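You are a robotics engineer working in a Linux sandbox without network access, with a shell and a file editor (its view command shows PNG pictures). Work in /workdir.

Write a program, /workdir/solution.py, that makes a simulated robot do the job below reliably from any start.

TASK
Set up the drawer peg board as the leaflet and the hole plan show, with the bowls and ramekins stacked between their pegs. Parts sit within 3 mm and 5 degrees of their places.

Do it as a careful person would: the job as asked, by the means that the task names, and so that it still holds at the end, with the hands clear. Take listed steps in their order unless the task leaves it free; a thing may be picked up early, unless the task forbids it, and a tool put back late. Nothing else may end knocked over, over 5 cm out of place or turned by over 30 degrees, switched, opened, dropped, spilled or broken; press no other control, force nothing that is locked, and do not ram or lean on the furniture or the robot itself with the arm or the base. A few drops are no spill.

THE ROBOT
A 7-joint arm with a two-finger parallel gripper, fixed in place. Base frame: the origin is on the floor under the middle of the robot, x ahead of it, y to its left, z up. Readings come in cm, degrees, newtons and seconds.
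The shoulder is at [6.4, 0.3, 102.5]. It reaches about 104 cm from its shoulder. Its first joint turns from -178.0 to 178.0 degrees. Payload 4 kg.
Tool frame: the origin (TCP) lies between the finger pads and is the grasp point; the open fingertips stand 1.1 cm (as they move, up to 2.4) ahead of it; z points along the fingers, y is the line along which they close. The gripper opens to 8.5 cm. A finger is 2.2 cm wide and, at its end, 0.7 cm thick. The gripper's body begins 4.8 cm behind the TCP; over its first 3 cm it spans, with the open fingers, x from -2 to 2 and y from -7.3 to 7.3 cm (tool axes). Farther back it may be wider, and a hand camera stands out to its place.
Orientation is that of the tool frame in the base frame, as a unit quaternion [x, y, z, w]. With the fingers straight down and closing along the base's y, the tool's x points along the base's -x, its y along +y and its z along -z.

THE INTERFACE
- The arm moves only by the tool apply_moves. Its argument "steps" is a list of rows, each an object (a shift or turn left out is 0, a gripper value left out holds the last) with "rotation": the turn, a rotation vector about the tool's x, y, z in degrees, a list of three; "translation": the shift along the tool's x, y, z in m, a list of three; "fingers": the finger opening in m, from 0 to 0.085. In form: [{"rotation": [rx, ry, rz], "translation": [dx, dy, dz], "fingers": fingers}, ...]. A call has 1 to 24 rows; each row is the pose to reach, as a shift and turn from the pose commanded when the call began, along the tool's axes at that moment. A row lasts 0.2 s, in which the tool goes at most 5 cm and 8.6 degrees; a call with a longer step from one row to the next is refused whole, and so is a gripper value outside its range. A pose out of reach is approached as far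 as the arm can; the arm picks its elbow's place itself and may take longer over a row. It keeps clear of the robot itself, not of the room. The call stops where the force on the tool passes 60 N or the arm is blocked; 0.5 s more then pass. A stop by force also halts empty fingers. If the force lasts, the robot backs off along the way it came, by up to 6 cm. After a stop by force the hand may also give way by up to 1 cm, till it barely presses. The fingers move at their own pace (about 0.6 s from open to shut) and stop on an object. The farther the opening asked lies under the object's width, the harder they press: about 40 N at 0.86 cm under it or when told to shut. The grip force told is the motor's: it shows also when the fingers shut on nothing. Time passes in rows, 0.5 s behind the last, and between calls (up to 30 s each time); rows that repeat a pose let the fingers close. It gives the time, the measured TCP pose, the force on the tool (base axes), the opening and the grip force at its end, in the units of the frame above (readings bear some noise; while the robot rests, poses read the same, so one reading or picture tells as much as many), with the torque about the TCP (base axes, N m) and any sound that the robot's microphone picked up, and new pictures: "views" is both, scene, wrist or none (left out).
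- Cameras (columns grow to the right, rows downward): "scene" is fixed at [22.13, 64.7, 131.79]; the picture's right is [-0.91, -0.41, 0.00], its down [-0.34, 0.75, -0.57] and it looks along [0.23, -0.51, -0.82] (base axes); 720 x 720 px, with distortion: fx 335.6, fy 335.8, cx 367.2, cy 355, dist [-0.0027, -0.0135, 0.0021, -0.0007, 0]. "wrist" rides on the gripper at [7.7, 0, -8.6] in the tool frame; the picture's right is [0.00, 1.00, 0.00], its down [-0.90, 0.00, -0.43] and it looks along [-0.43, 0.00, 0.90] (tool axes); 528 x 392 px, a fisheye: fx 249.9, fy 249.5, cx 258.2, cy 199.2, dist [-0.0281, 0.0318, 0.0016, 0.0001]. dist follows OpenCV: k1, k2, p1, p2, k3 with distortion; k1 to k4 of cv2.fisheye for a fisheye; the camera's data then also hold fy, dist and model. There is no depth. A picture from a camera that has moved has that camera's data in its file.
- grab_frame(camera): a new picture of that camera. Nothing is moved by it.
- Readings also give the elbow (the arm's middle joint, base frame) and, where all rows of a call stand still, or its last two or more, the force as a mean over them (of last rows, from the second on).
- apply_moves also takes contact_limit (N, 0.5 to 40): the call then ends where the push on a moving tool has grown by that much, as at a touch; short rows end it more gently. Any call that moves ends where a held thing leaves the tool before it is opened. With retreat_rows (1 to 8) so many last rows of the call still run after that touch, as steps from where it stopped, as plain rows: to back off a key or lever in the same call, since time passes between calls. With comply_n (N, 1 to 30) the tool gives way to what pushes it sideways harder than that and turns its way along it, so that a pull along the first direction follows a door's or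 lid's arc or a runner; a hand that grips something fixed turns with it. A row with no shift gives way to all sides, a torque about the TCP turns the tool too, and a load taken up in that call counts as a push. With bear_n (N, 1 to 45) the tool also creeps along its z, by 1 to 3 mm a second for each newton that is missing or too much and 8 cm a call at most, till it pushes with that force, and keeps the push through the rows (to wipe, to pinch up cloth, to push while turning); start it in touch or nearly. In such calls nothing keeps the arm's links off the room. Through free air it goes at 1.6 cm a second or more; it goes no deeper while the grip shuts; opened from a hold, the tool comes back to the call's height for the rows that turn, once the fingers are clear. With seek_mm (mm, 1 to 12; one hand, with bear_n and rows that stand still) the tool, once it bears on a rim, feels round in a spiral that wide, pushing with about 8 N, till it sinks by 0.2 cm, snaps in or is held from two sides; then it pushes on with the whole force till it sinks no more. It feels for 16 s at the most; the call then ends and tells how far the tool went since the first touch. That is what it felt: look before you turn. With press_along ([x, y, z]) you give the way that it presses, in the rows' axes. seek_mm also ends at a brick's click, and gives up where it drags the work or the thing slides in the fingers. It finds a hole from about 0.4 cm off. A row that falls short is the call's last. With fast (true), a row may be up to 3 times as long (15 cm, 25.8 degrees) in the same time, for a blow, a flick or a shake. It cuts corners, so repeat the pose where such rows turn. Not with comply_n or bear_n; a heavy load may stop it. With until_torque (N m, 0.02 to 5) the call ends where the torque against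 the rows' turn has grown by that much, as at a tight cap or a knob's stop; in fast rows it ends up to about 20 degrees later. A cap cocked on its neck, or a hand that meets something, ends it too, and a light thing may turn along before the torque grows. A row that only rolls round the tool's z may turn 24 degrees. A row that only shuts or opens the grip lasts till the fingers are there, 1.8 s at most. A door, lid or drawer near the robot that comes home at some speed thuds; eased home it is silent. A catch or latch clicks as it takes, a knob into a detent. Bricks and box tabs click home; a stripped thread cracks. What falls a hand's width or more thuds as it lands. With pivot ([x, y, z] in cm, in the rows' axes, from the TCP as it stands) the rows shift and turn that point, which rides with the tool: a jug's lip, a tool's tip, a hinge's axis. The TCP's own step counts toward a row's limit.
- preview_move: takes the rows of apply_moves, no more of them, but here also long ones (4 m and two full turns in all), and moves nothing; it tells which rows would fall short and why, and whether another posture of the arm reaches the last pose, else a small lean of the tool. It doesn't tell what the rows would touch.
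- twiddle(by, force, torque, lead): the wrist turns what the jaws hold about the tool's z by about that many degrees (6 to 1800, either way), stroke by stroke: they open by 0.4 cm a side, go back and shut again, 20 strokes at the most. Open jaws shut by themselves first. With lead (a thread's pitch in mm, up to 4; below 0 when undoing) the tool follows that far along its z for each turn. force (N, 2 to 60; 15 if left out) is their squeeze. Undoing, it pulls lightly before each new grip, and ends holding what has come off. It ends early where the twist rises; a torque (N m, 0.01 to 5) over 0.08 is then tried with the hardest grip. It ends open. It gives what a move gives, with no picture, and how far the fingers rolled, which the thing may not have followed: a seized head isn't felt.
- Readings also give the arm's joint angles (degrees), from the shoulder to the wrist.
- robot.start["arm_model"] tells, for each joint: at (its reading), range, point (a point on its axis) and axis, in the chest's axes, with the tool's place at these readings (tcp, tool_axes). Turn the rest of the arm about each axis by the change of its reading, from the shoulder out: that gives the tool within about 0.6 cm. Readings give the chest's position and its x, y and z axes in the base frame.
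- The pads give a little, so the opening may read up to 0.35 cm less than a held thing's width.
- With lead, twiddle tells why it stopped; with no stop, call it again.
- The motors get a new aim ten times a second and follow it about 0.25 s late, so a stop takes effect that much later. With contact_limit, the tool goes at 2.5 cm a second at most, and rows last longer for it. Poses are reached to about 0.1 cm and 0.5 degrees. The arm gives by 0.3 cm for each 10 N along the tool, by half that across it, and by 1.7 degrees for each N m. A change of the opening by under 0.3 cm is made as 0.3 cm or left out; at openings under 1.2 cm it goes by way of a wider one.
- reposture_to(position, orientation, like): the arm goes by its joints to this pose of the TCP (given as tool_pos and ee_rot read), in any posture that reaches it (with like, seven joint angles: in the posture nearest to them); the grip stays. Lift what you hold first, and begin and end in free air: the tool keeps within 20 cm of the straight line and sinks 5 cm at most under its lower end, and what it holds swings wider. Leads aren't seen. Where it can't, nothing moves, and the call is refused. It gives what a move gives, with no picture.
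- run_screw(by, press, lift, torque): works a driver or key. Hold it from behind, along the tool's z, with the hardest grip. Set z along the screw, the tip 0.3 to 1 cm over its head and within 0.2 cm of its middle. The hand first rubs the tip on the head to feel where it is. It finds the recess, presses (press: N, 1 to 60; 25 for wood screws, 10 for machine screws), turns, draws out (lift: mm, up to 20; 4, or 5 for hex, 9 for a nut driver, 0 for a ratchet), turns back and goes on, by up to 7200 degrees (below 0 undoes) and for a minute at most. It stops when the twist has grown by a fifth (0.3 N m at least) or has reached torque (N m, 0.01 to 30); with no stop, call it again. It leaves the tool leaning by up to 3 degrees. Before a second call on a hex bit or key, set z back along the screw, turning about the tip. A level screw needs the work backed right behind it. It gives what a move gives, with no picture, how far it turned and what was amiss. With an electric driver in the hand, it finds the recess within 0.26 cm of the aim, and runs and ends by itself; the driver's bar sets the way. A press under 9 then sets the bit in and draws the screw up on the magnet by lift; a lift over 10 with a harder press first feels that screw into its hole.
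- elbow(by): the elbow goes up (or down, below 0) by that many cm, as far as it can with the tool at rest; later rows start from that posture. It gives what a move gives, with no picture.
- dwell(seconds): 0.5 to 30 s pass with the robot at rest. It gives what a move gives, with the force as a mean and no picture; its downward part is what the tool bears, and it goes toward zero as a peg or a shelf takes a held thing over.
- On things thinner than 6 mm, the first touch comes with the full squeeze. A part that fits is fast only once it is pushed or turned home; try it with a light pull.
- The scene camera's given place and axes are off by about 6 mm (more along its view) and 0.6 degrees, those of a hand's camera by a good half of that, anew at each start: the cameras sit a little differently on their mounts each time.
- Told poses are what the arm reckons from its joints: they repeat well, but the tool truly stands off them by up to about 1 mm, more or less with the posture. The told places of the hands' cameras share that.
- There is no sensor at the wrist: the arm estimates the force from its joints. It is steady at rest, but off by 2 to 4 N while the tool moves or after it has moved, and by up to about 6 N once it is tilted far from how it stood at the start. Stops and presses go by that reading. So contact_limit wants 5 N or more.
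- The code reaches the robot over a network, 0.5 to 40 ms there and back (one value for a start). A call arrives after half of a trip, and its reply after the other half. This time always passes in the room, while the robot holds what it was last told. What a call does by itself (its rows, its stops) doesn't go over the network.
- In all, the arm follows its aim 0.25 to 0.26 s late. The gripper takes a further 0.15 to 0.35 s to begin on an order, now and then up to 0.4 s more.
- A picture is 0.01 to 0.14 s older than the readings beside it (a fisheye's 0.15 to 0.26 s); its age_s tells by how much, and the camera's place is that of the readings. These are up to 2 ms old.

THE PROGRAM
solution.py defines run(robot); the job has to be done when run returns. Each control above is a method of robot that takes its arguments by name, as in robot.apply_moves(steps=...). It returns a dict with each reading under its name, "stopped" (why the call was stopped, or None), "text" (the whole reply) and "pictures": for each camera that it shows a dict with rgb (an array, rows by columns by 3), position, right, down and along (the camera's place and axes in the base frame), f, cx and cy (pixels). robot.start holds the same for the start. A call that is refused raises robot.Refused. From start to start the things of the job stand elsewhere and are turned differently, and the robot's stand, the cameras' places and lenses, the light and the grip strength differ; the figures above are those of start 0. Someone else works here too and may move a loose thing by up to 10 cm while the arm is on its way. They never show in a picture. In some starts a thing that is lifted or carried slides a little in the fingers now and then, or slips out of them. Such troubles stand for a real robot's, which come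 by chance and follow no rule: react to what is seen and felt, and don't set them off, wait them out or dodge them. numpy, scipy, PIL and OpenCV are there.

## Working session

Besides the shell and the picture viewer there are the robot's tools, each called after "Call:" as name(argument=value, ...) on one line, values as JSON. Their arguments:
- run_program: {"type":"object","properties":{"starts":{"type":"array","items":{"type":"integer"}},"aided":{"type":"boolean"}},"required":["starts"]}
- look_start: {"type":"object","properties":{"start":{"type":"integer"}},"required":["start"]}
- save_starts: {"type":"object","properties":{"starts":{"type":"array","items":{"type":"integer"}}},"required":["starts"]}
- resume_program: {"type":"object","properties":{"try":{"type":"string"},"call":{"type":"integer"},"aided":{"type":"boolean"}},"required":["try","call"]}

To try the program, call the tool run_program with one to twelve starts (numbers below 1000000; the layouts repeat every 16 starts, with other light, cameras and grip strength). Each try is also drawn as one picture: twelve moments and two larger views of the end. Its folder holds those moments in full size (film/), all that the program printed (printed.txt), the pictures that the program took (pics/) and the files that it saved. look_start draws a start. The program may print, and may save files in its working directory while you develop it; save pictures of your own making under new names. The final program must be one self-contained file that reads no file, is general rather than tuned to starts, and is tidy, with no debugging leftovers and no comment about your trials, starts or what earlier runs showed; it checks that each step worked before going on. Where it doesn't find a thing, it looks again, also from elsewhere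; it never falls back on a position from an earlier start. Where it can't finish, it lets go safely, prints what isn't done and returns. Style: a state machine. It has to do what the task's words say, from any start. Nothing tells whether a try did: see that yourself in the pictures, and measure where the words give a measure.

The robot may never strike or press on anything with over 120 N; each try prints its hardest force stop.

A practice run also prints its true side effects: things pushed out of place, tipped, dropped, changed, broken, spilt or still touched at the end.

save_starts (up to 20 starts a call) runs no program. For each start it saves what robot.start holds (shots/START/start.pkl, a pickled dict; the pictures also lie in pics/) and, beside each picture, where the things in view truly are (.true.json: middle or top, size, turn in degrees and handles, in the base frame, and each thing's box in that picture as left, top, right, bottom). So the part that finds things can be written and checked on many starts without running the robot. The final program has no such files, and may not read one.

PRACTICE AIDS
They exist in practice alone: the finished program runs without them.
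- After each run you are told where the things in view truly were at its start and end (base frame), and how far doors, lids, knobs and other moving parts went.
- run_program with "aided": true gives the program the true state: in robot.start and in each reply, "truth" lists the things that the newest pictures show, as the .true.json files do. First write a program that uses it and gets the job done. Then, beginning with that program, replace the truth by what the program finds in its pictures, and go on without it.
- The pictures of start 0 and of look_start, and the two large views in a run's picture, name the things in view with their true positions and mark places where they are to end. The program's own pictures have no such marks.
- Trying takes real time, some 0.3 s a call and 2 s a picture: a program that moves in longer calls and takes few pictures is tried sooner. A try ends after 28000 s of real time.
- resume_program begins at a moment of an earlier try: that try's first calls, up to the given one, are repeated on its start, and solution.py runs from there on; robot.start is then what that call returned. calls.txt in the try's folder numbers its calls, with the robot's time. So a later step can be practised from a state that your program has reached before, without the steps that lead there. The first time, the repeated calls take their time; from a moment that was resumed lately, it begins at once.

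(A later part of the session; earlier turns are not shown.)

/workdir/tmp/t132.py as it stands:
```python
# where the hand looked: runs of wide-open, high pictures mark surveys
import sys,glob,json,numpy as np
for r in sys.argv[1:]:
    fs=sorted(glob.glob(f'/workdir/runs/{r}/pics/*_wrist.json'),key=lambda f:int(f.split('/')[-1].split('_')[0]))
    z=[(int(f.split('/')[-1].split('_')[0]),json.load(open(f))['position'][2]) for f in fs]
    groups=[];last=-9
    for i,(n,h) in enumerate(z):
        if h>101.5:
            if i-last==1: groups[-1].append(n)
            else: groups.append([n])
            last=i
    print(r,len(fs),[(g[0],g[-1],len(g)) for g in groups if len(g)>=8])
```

View /workdir/tmp/z416.png

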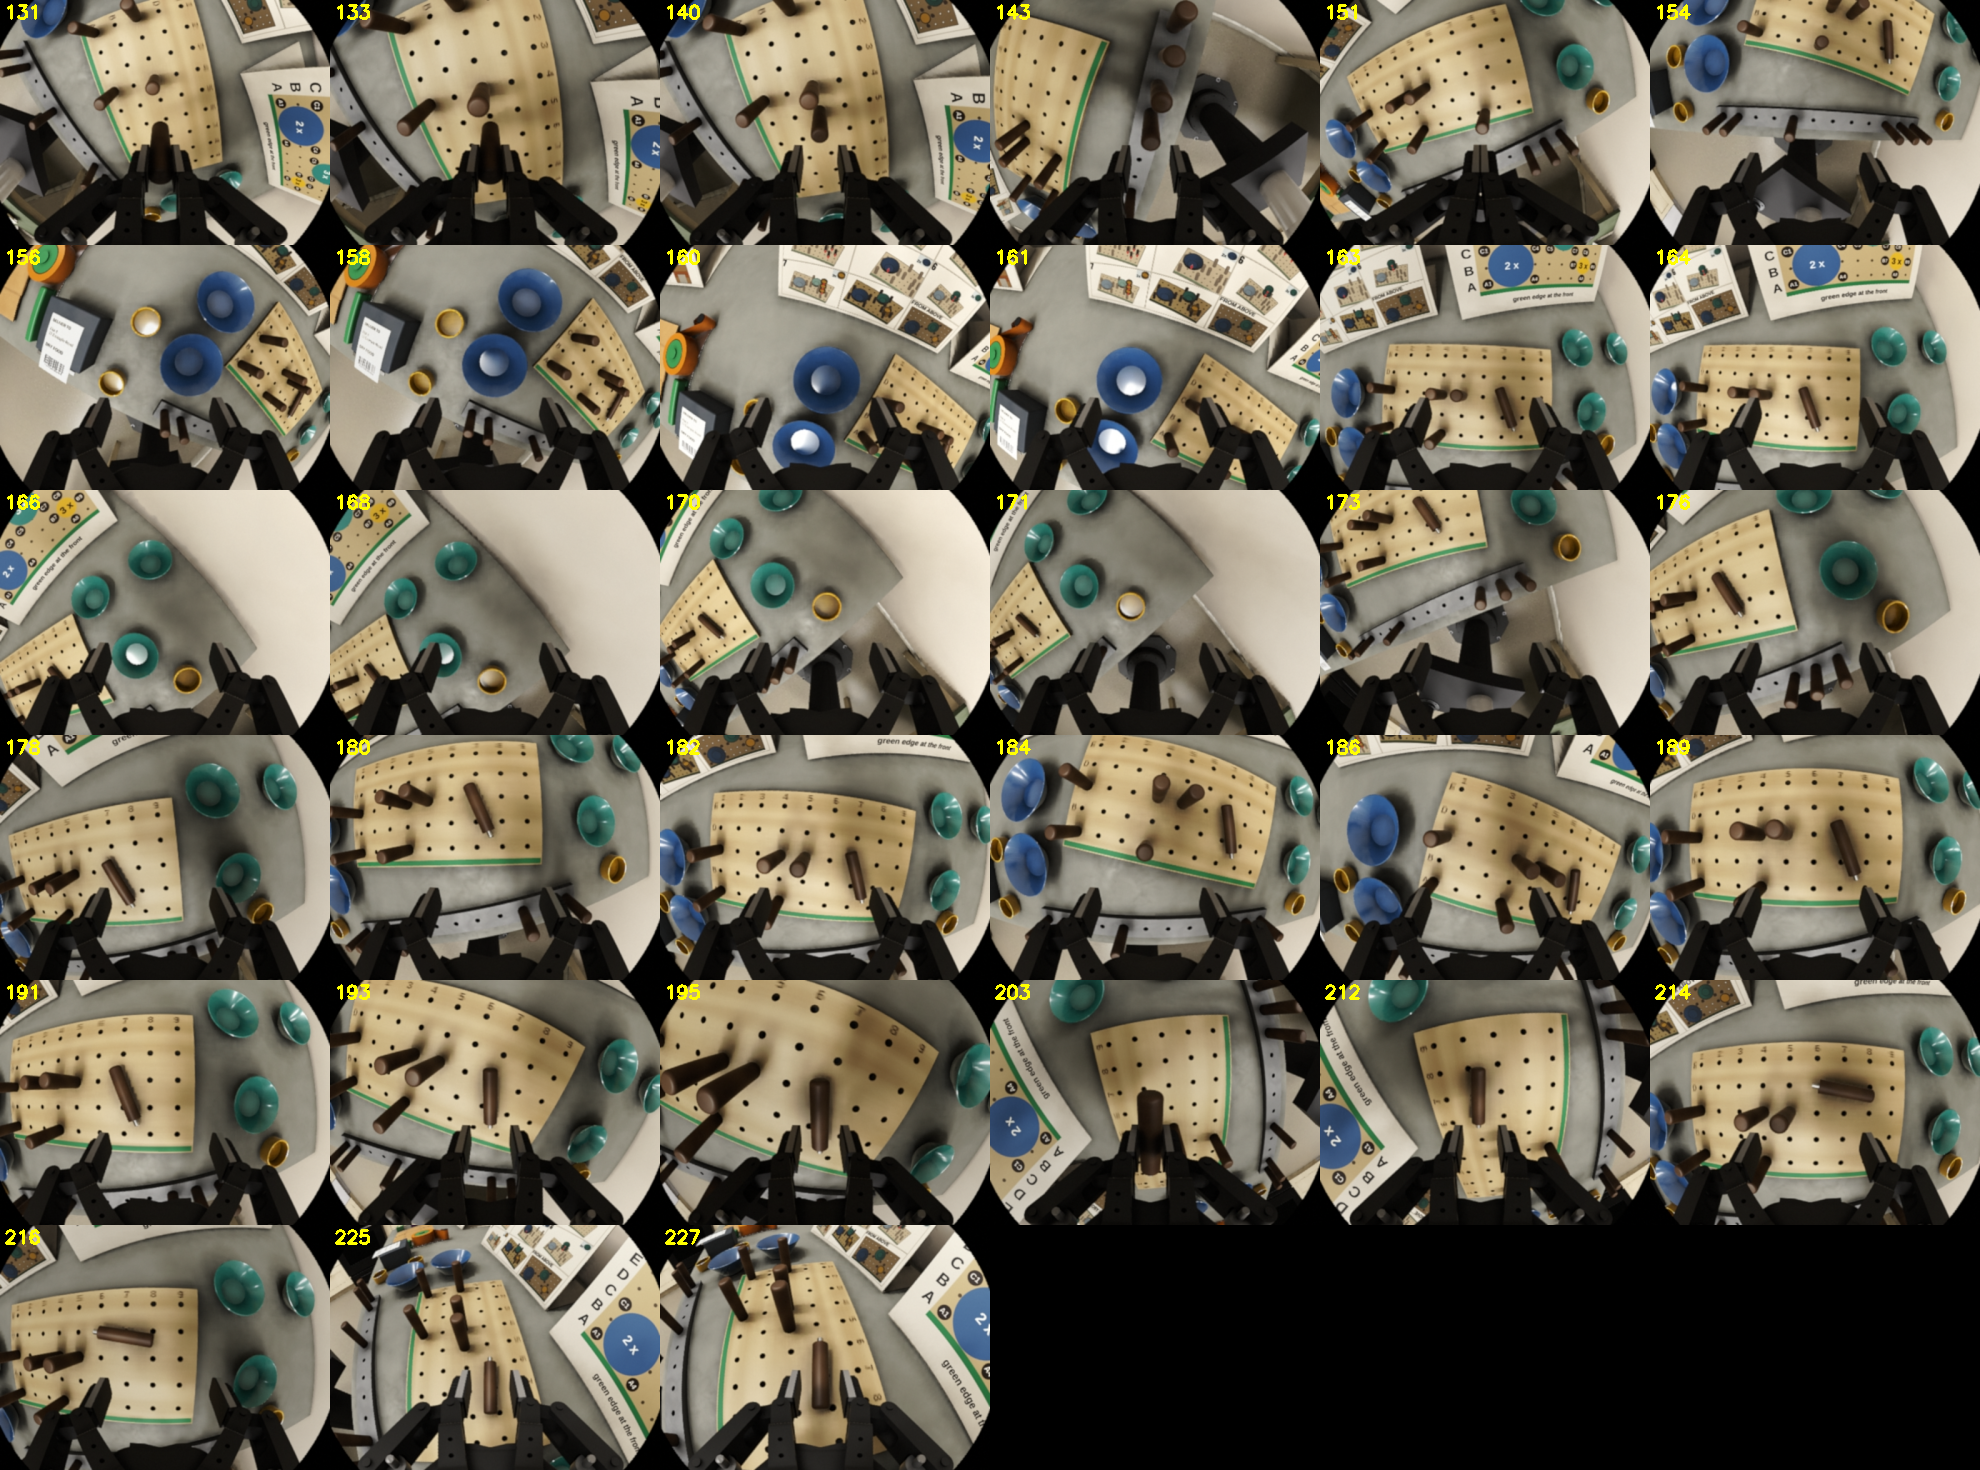

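View /workdir/tmp/z431.png

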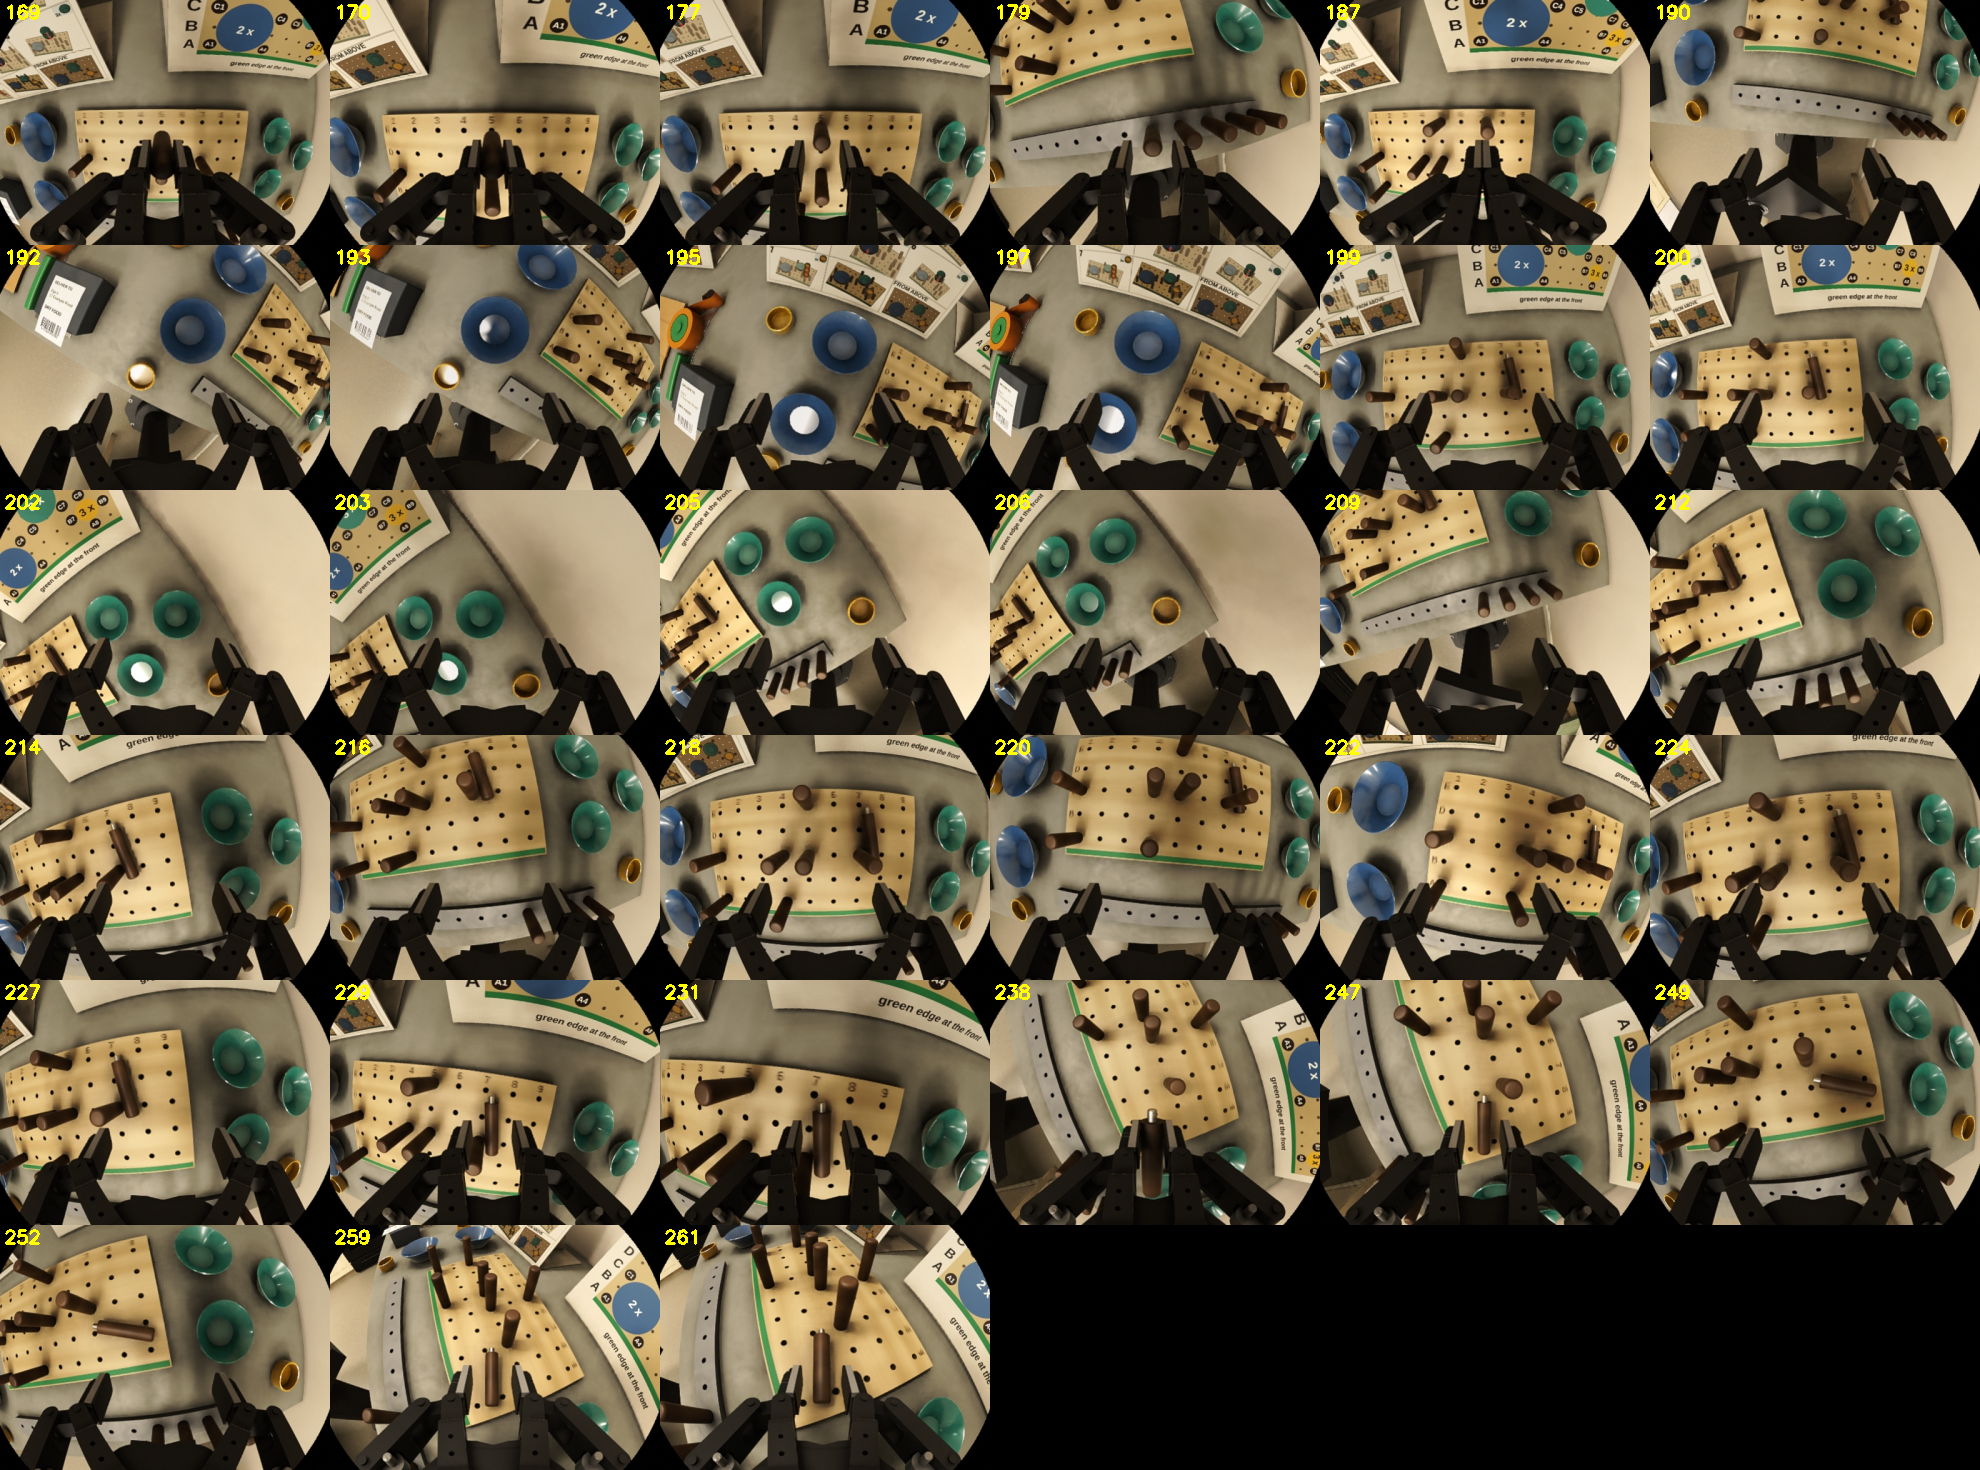

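```bash
cd /workdir && sed -n 143,153p runs/042_start416/calls.txt | cut -c1-260; echo; ls runs/042_start416; python3 tmp/t132.py 042_start422 042_start430 042_start431 042_start423 041_start421 041_start425 041_start426 041_start429
```

```text
143 284.4 s apply_moves
144 302.8 s preview_move
145 305.2 s apply_moves
146 305.2 s preview_move
147 307.4 s apply_moves
148 307.5 s preview_move
149 309.8 s apply_moves
150 309.9 s preview_move
151 312.2 s apply_moves
152 312.3 s preview_move
153 314.4 s apply_moves

calls.txt
film
film.png
pics
printed.txt
solution.py
042_start422 212 [(14, 40, 14), (248, 266, 12), (514, 532, 12), (585, 602, 12), (622, 640, 12), (700, 718, 12)]
042_start430 148 [(13, 39, 14), (432, 449, 12), (531, 549, 12)]
042_start431 176 [(13, 39, 14), (187, 209, 13), (408, 426, 12), (613, 631, 12)]
042_start423 133 [(13, 39, 14), (495, 513, 12)]
041_start421 134 [(13, 39, 14), (513, 531, 12)]
041_start425 136 [(14, 40, 14), (490, 507, 12)]
041_start426 136 [(13, 39, 14), (529, 547, 12)]
041_start429 146 [(13, 39, 14), (550, 568, 12)]
```

```bash
cd /workdir && cat > tmp/t133.py <<'E'
import cv2,glob,numpy as np,sys
ims=[]
for spec in sys.argv[1:]:
    r,lo,hi=spec.split(':'); lo,hi=int(lo),int(hi)
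    for f in sorted(glob.glob(f'/workdir/runs/{r}/pics/*_wrist.png')):
        n=int(f.split('/')[-1].split('_')[0])
        if lo<=n<=hi:
            im=cv2.resize(cv2.imread(f),(330,245),interpolation=cv2.INTER_AREA); cv2.putText(im,f'{r[-3:]}:{n}',(4,18),0,0.6,(0,255,255),2); ims.append(im)
while len(ims)%6: ims.append(ims[0]*0)
cv2.imwrite('/workdir/tmp/z.png',np.vstack([np.hstack(ims[i:i+6]) for i in range(0,len(ims),6)]))
E
python3 tmp/t133.py 042_start422:225:250 042_start422:267:290 042_start422:490:515 042_start422:533:586 042_start422:603:623 042_start422:641:680
```

```text
(no output)
```

View /workdir/tmp/z.png

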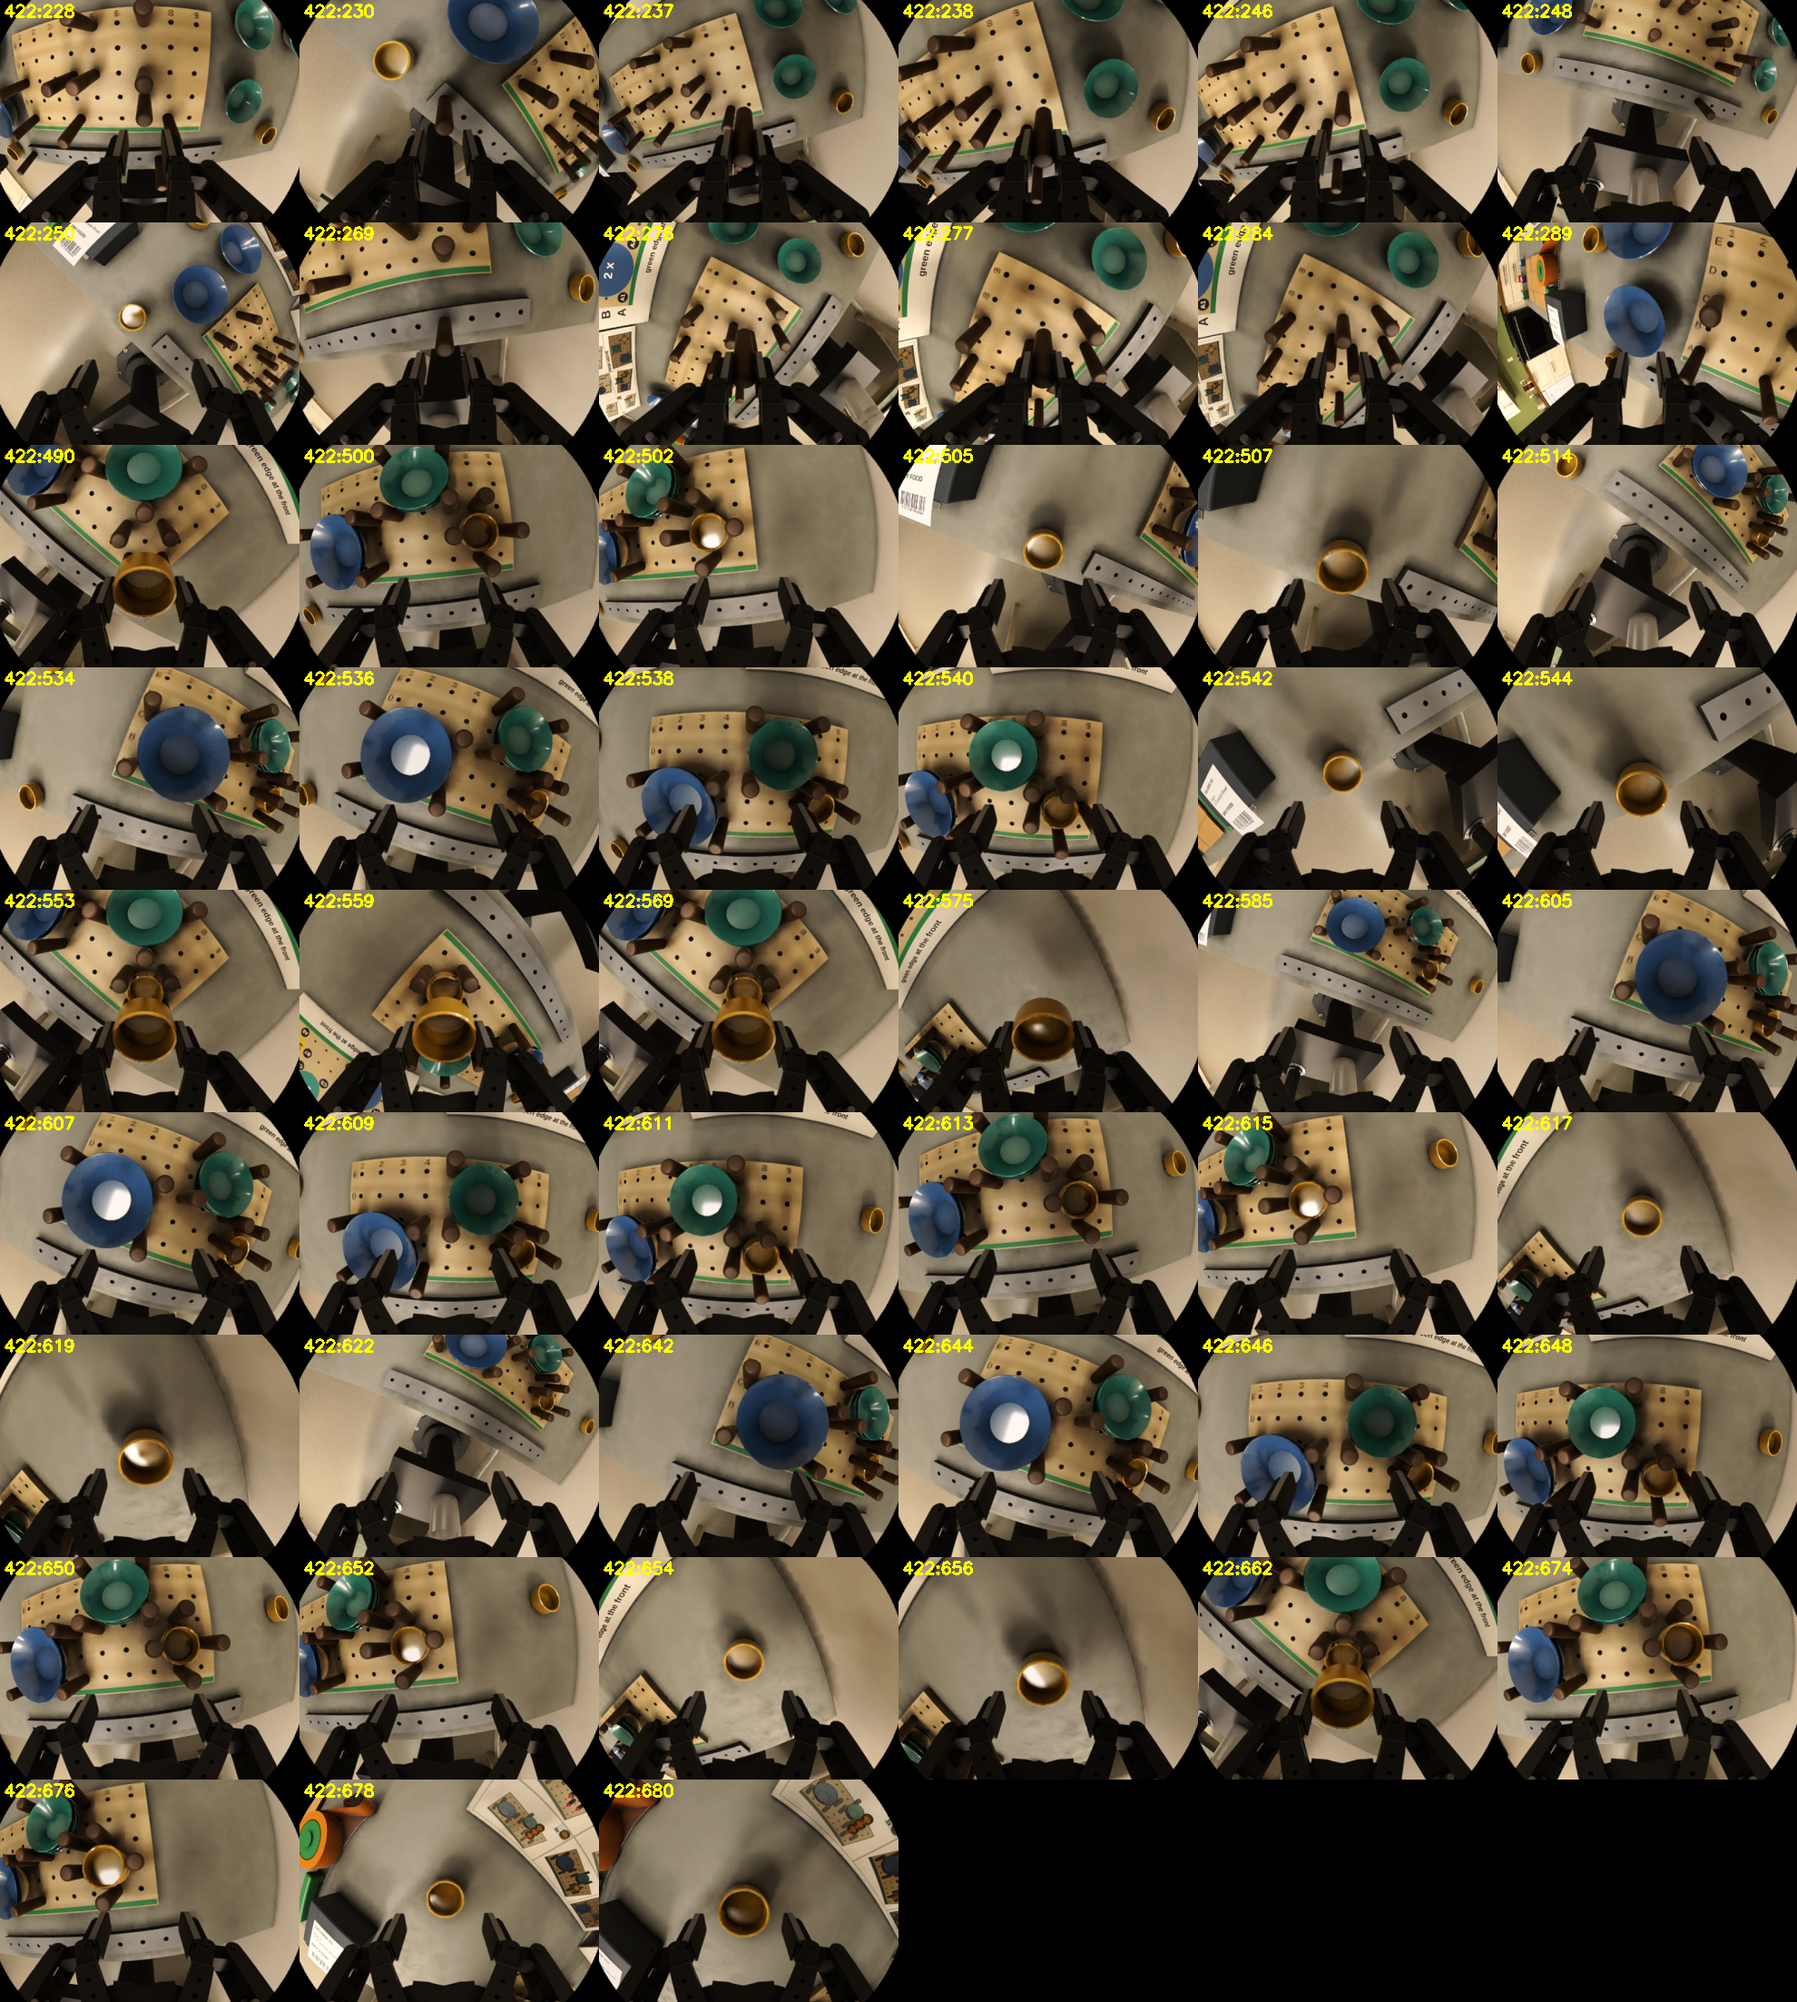

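```bash
cd /workdir && ls src && grep -n "def \|^class " solution.py | sed -n 1,200p | tail -95 && sed -n 543,625p runs/042_start422/calls.txt | tr '\n' ';'
```

```text
10_geometry.py
20_board.py
25_hand.py
30_colour.py
35_parts.py
40_find.py
45_stereo.py
48_survey.py
50_arm.py
60_room.py
70_plan.py
80_job.py
960:    def halt(self, why):
964:    def go(self, *path, step=4.0, picture=False):
969:        def swing():
986:    def shift(self, by, **options):
989:    def feel(self, by, limit, step=0.5):
1001:    def bring(self, point, target, limit, step=0.5):
1005:    def grip(self, opening):
1009:    def repose(self, position, axes):
1020:    def unflip(self):
1039:def ground_gap(height):
1044:class Slab(NamedTuple):
1050:    def beside(self, points):
1054:    def distance(self, points):
1057:    def gap(self, points):
1061:class Room:
1064:    def __init__(self, board):
1074:    def table(self):
1077:    def plate(self):
1080:    def slabs(self):
1083:    def on_board(self, part):
1086:    def peg_at(self, hole):
1089:    def dish_at(self, kind, level):
1092:    def parts(self):
1096:    def ceiling(self):
1100:    def missing(self):
1105:    def place_of(self, kind, slot):
1108:    def lost_pegs(self):
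1111:    def note_pegs(self, found):
1118:    def clutter_gap(self, points):
1122:    def clearance(self, points, ignored=()):
1136:    def note_rack(self, pegs):
1144:    def note_clutter(self, points):
1155:    def note_bounds(self, shoulder):
1162:    def protrusion(self, points):
1166:    def free_spots(self, radius, flare, reserved):
1185:    def covering(self, parts):
1194:class Stance(NamedTuple):
1213:def pinch_point(bowl, side):
1218:def pinch_depth(bowl):
1223:def centred(part):
1230:def bowl_grasps(bowl, outward, nested):
1242:def upright_grasps(part, outward, facings):
1255:def lying_grasps(peg, swings, pitches, rolls, alongs, liked, openings=(3.4, 2.7)):
1267:class Planner:
1270:    def __init__(self, arm, room, camera):
1274:    def hand(self, opening):
1277:    def overreach(self, stance):
1282:    def rated(self, stance, ignored, least, spare):
1311:    def ranked(self, stances, ignored, least, spare=False):
1315:    def grasps(self, part, direct=True):
1333:    def raking_stops(self, stance):
1341:    def raking_grasps(self, peg, least):
1358:    def nudge(self, dish, place, extra):
1376:    def stance_for(self, held, goal, axes):
1382:    def placing(self, held, goal, axes, origin=None):
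1398:    def direct(self, part, goal):
1409:    def rests(self, kind, reserved):
1419:    def relay(self, held, axes, goal, origin=None, vacated=()):
1439:    def path(self, position, axes, held):
1472:    def hover(self, stance, held=None):
1479:    def vantage(self, point, pitch, aside=0.0):
1494:class State(Enum):
1533:class Job:
1536:    def __init__(self, robot):
1547:    def run(self):
1556:    def setback(self, state):
1561:    def missed(self, state):
1568:    def view(self):
1573:    def home(self):
1577:    def straighten(self):
1591:    def travel(self, position, axes):
1603:    def look_from(self, position, axes):
1607:    def holds(self):
1611:    def load(self):
1614:    def track_board(self, *views):
1629:    def locate_board(self, views):
1641:    def slanted(self):
1645:    def measure_peg(self, view):
1663:    def measure_dish(self, view):
1677:    def find_again(self, view):
1696:    def others(self):
1699:    def update_part(self, part):
1705:    def destination(self, part):
1709:    def plan_grasp(self):
1720:    def push_pin(self, spot):
1727:        def offset():
1741:    def draw_pin(self, depth):
1748:    def find_board(self):
1769:    def calibrate(self):
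1796:    def survey(self):
1829:    def choose(self):
1862:    def examine(self):
1885:    def approach(self):
1907:    def rake(self):
1918:    def grasp(self):
543 982.6 s apply_moves;544 983.0 s preview_move;545 985.9 s apply_moves;546 987.9 s apply_moves;547 988.1 s preview_move;548 990.2 s apply_moves;549 992.2 s apply_moves;550 992.5 s preview_move;551 995.2 s apply_moves;552 999.2 s preview_move;553 1002.1 s apply_moves;554 1002.2 s preview_move;555 1004.3 s apply_moves;556 1004.6 s preview_move;557 1006.7 s apply_moves;558 1006.8 s preview_move;559 1008.9 s apply_moves;560 1009.2 s preview_move;561 1011.3 s apply_moves;562 1011.4 s preview_move;563 1013.5 s apply_moves;564 1015.8 s preview_move;565 1018.7 s apply_moves;566 1022.1 s apply_moves;567 1023.6 s apply_moves;568 1025.6 s apply_moves;569 1025.7 s preview_move;570 1031.2 s apply_moves;571 1031.2 s preview_move;572 1034.2 s apply_moves;573 1036.1 s apply_moves;574 1036.4 s preview_move;575 1038.7 s apply_moves;576 1040.7 s apply_moves;577 1041.0 s preview_move;578 1043.9 s apply_moves;579 1045.9 s apply_moves;580 1046.2 s preview_move;581 1049.1 s apply_moves;582 1051.0 s apply_moves;583 1051.3 s preview_move;584 1053.4 s apply_moves;585 1055.3 s apply_moves;586 1055.6 s preview_move;587 1058.3 s apply_moves;588 1063.6 s preview_move;589 1066.7 s apply_moves;590 1066.8 s preview_move;591 1068.9 s apply_moves;592 1069.1 s preview_move;593 1071.2 s apply_moves;594 1071.3 s preview_move;595 1073.4 s apply_moves;596 1073.7 s preview_move;597 1075.8 s apply_moves;598 1075.9 s preview_move;599 1078.0 s apply_moves;600 1079.8 s preview_move;601 1082.6 s apply_moves;602 1085.6 s apply_moves;603 1087.1 s apply_moves;604 1089.3 s apply_moves;605 1091.1 s apply_moves;606 1092.4 s apply_moves;607 1093.9 s apply_moves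;608 1094.3 s preview_move;609 1097.8 s apply_moves;610 1099.8 s elbow;611 1100.7 s apply_moves;612 1103.6 s apply_moves;613 1106.3 s apply_moves;614 1107.8 s apply_moves;615 1109.1 s apply_moves;616 1110.4 s apply_moves;617 1111.9 s apply_moves;618 1112.8 s apply_moves;619 1112.9 s preview_move;620 1116.0 s apply_moves;621 1116.1 s preview_move;622 1118.2 s apply_moves;623 1118.9 s preview_move;624 1124.6 s apply_moves;625 1127.8 s apply_moves;
```

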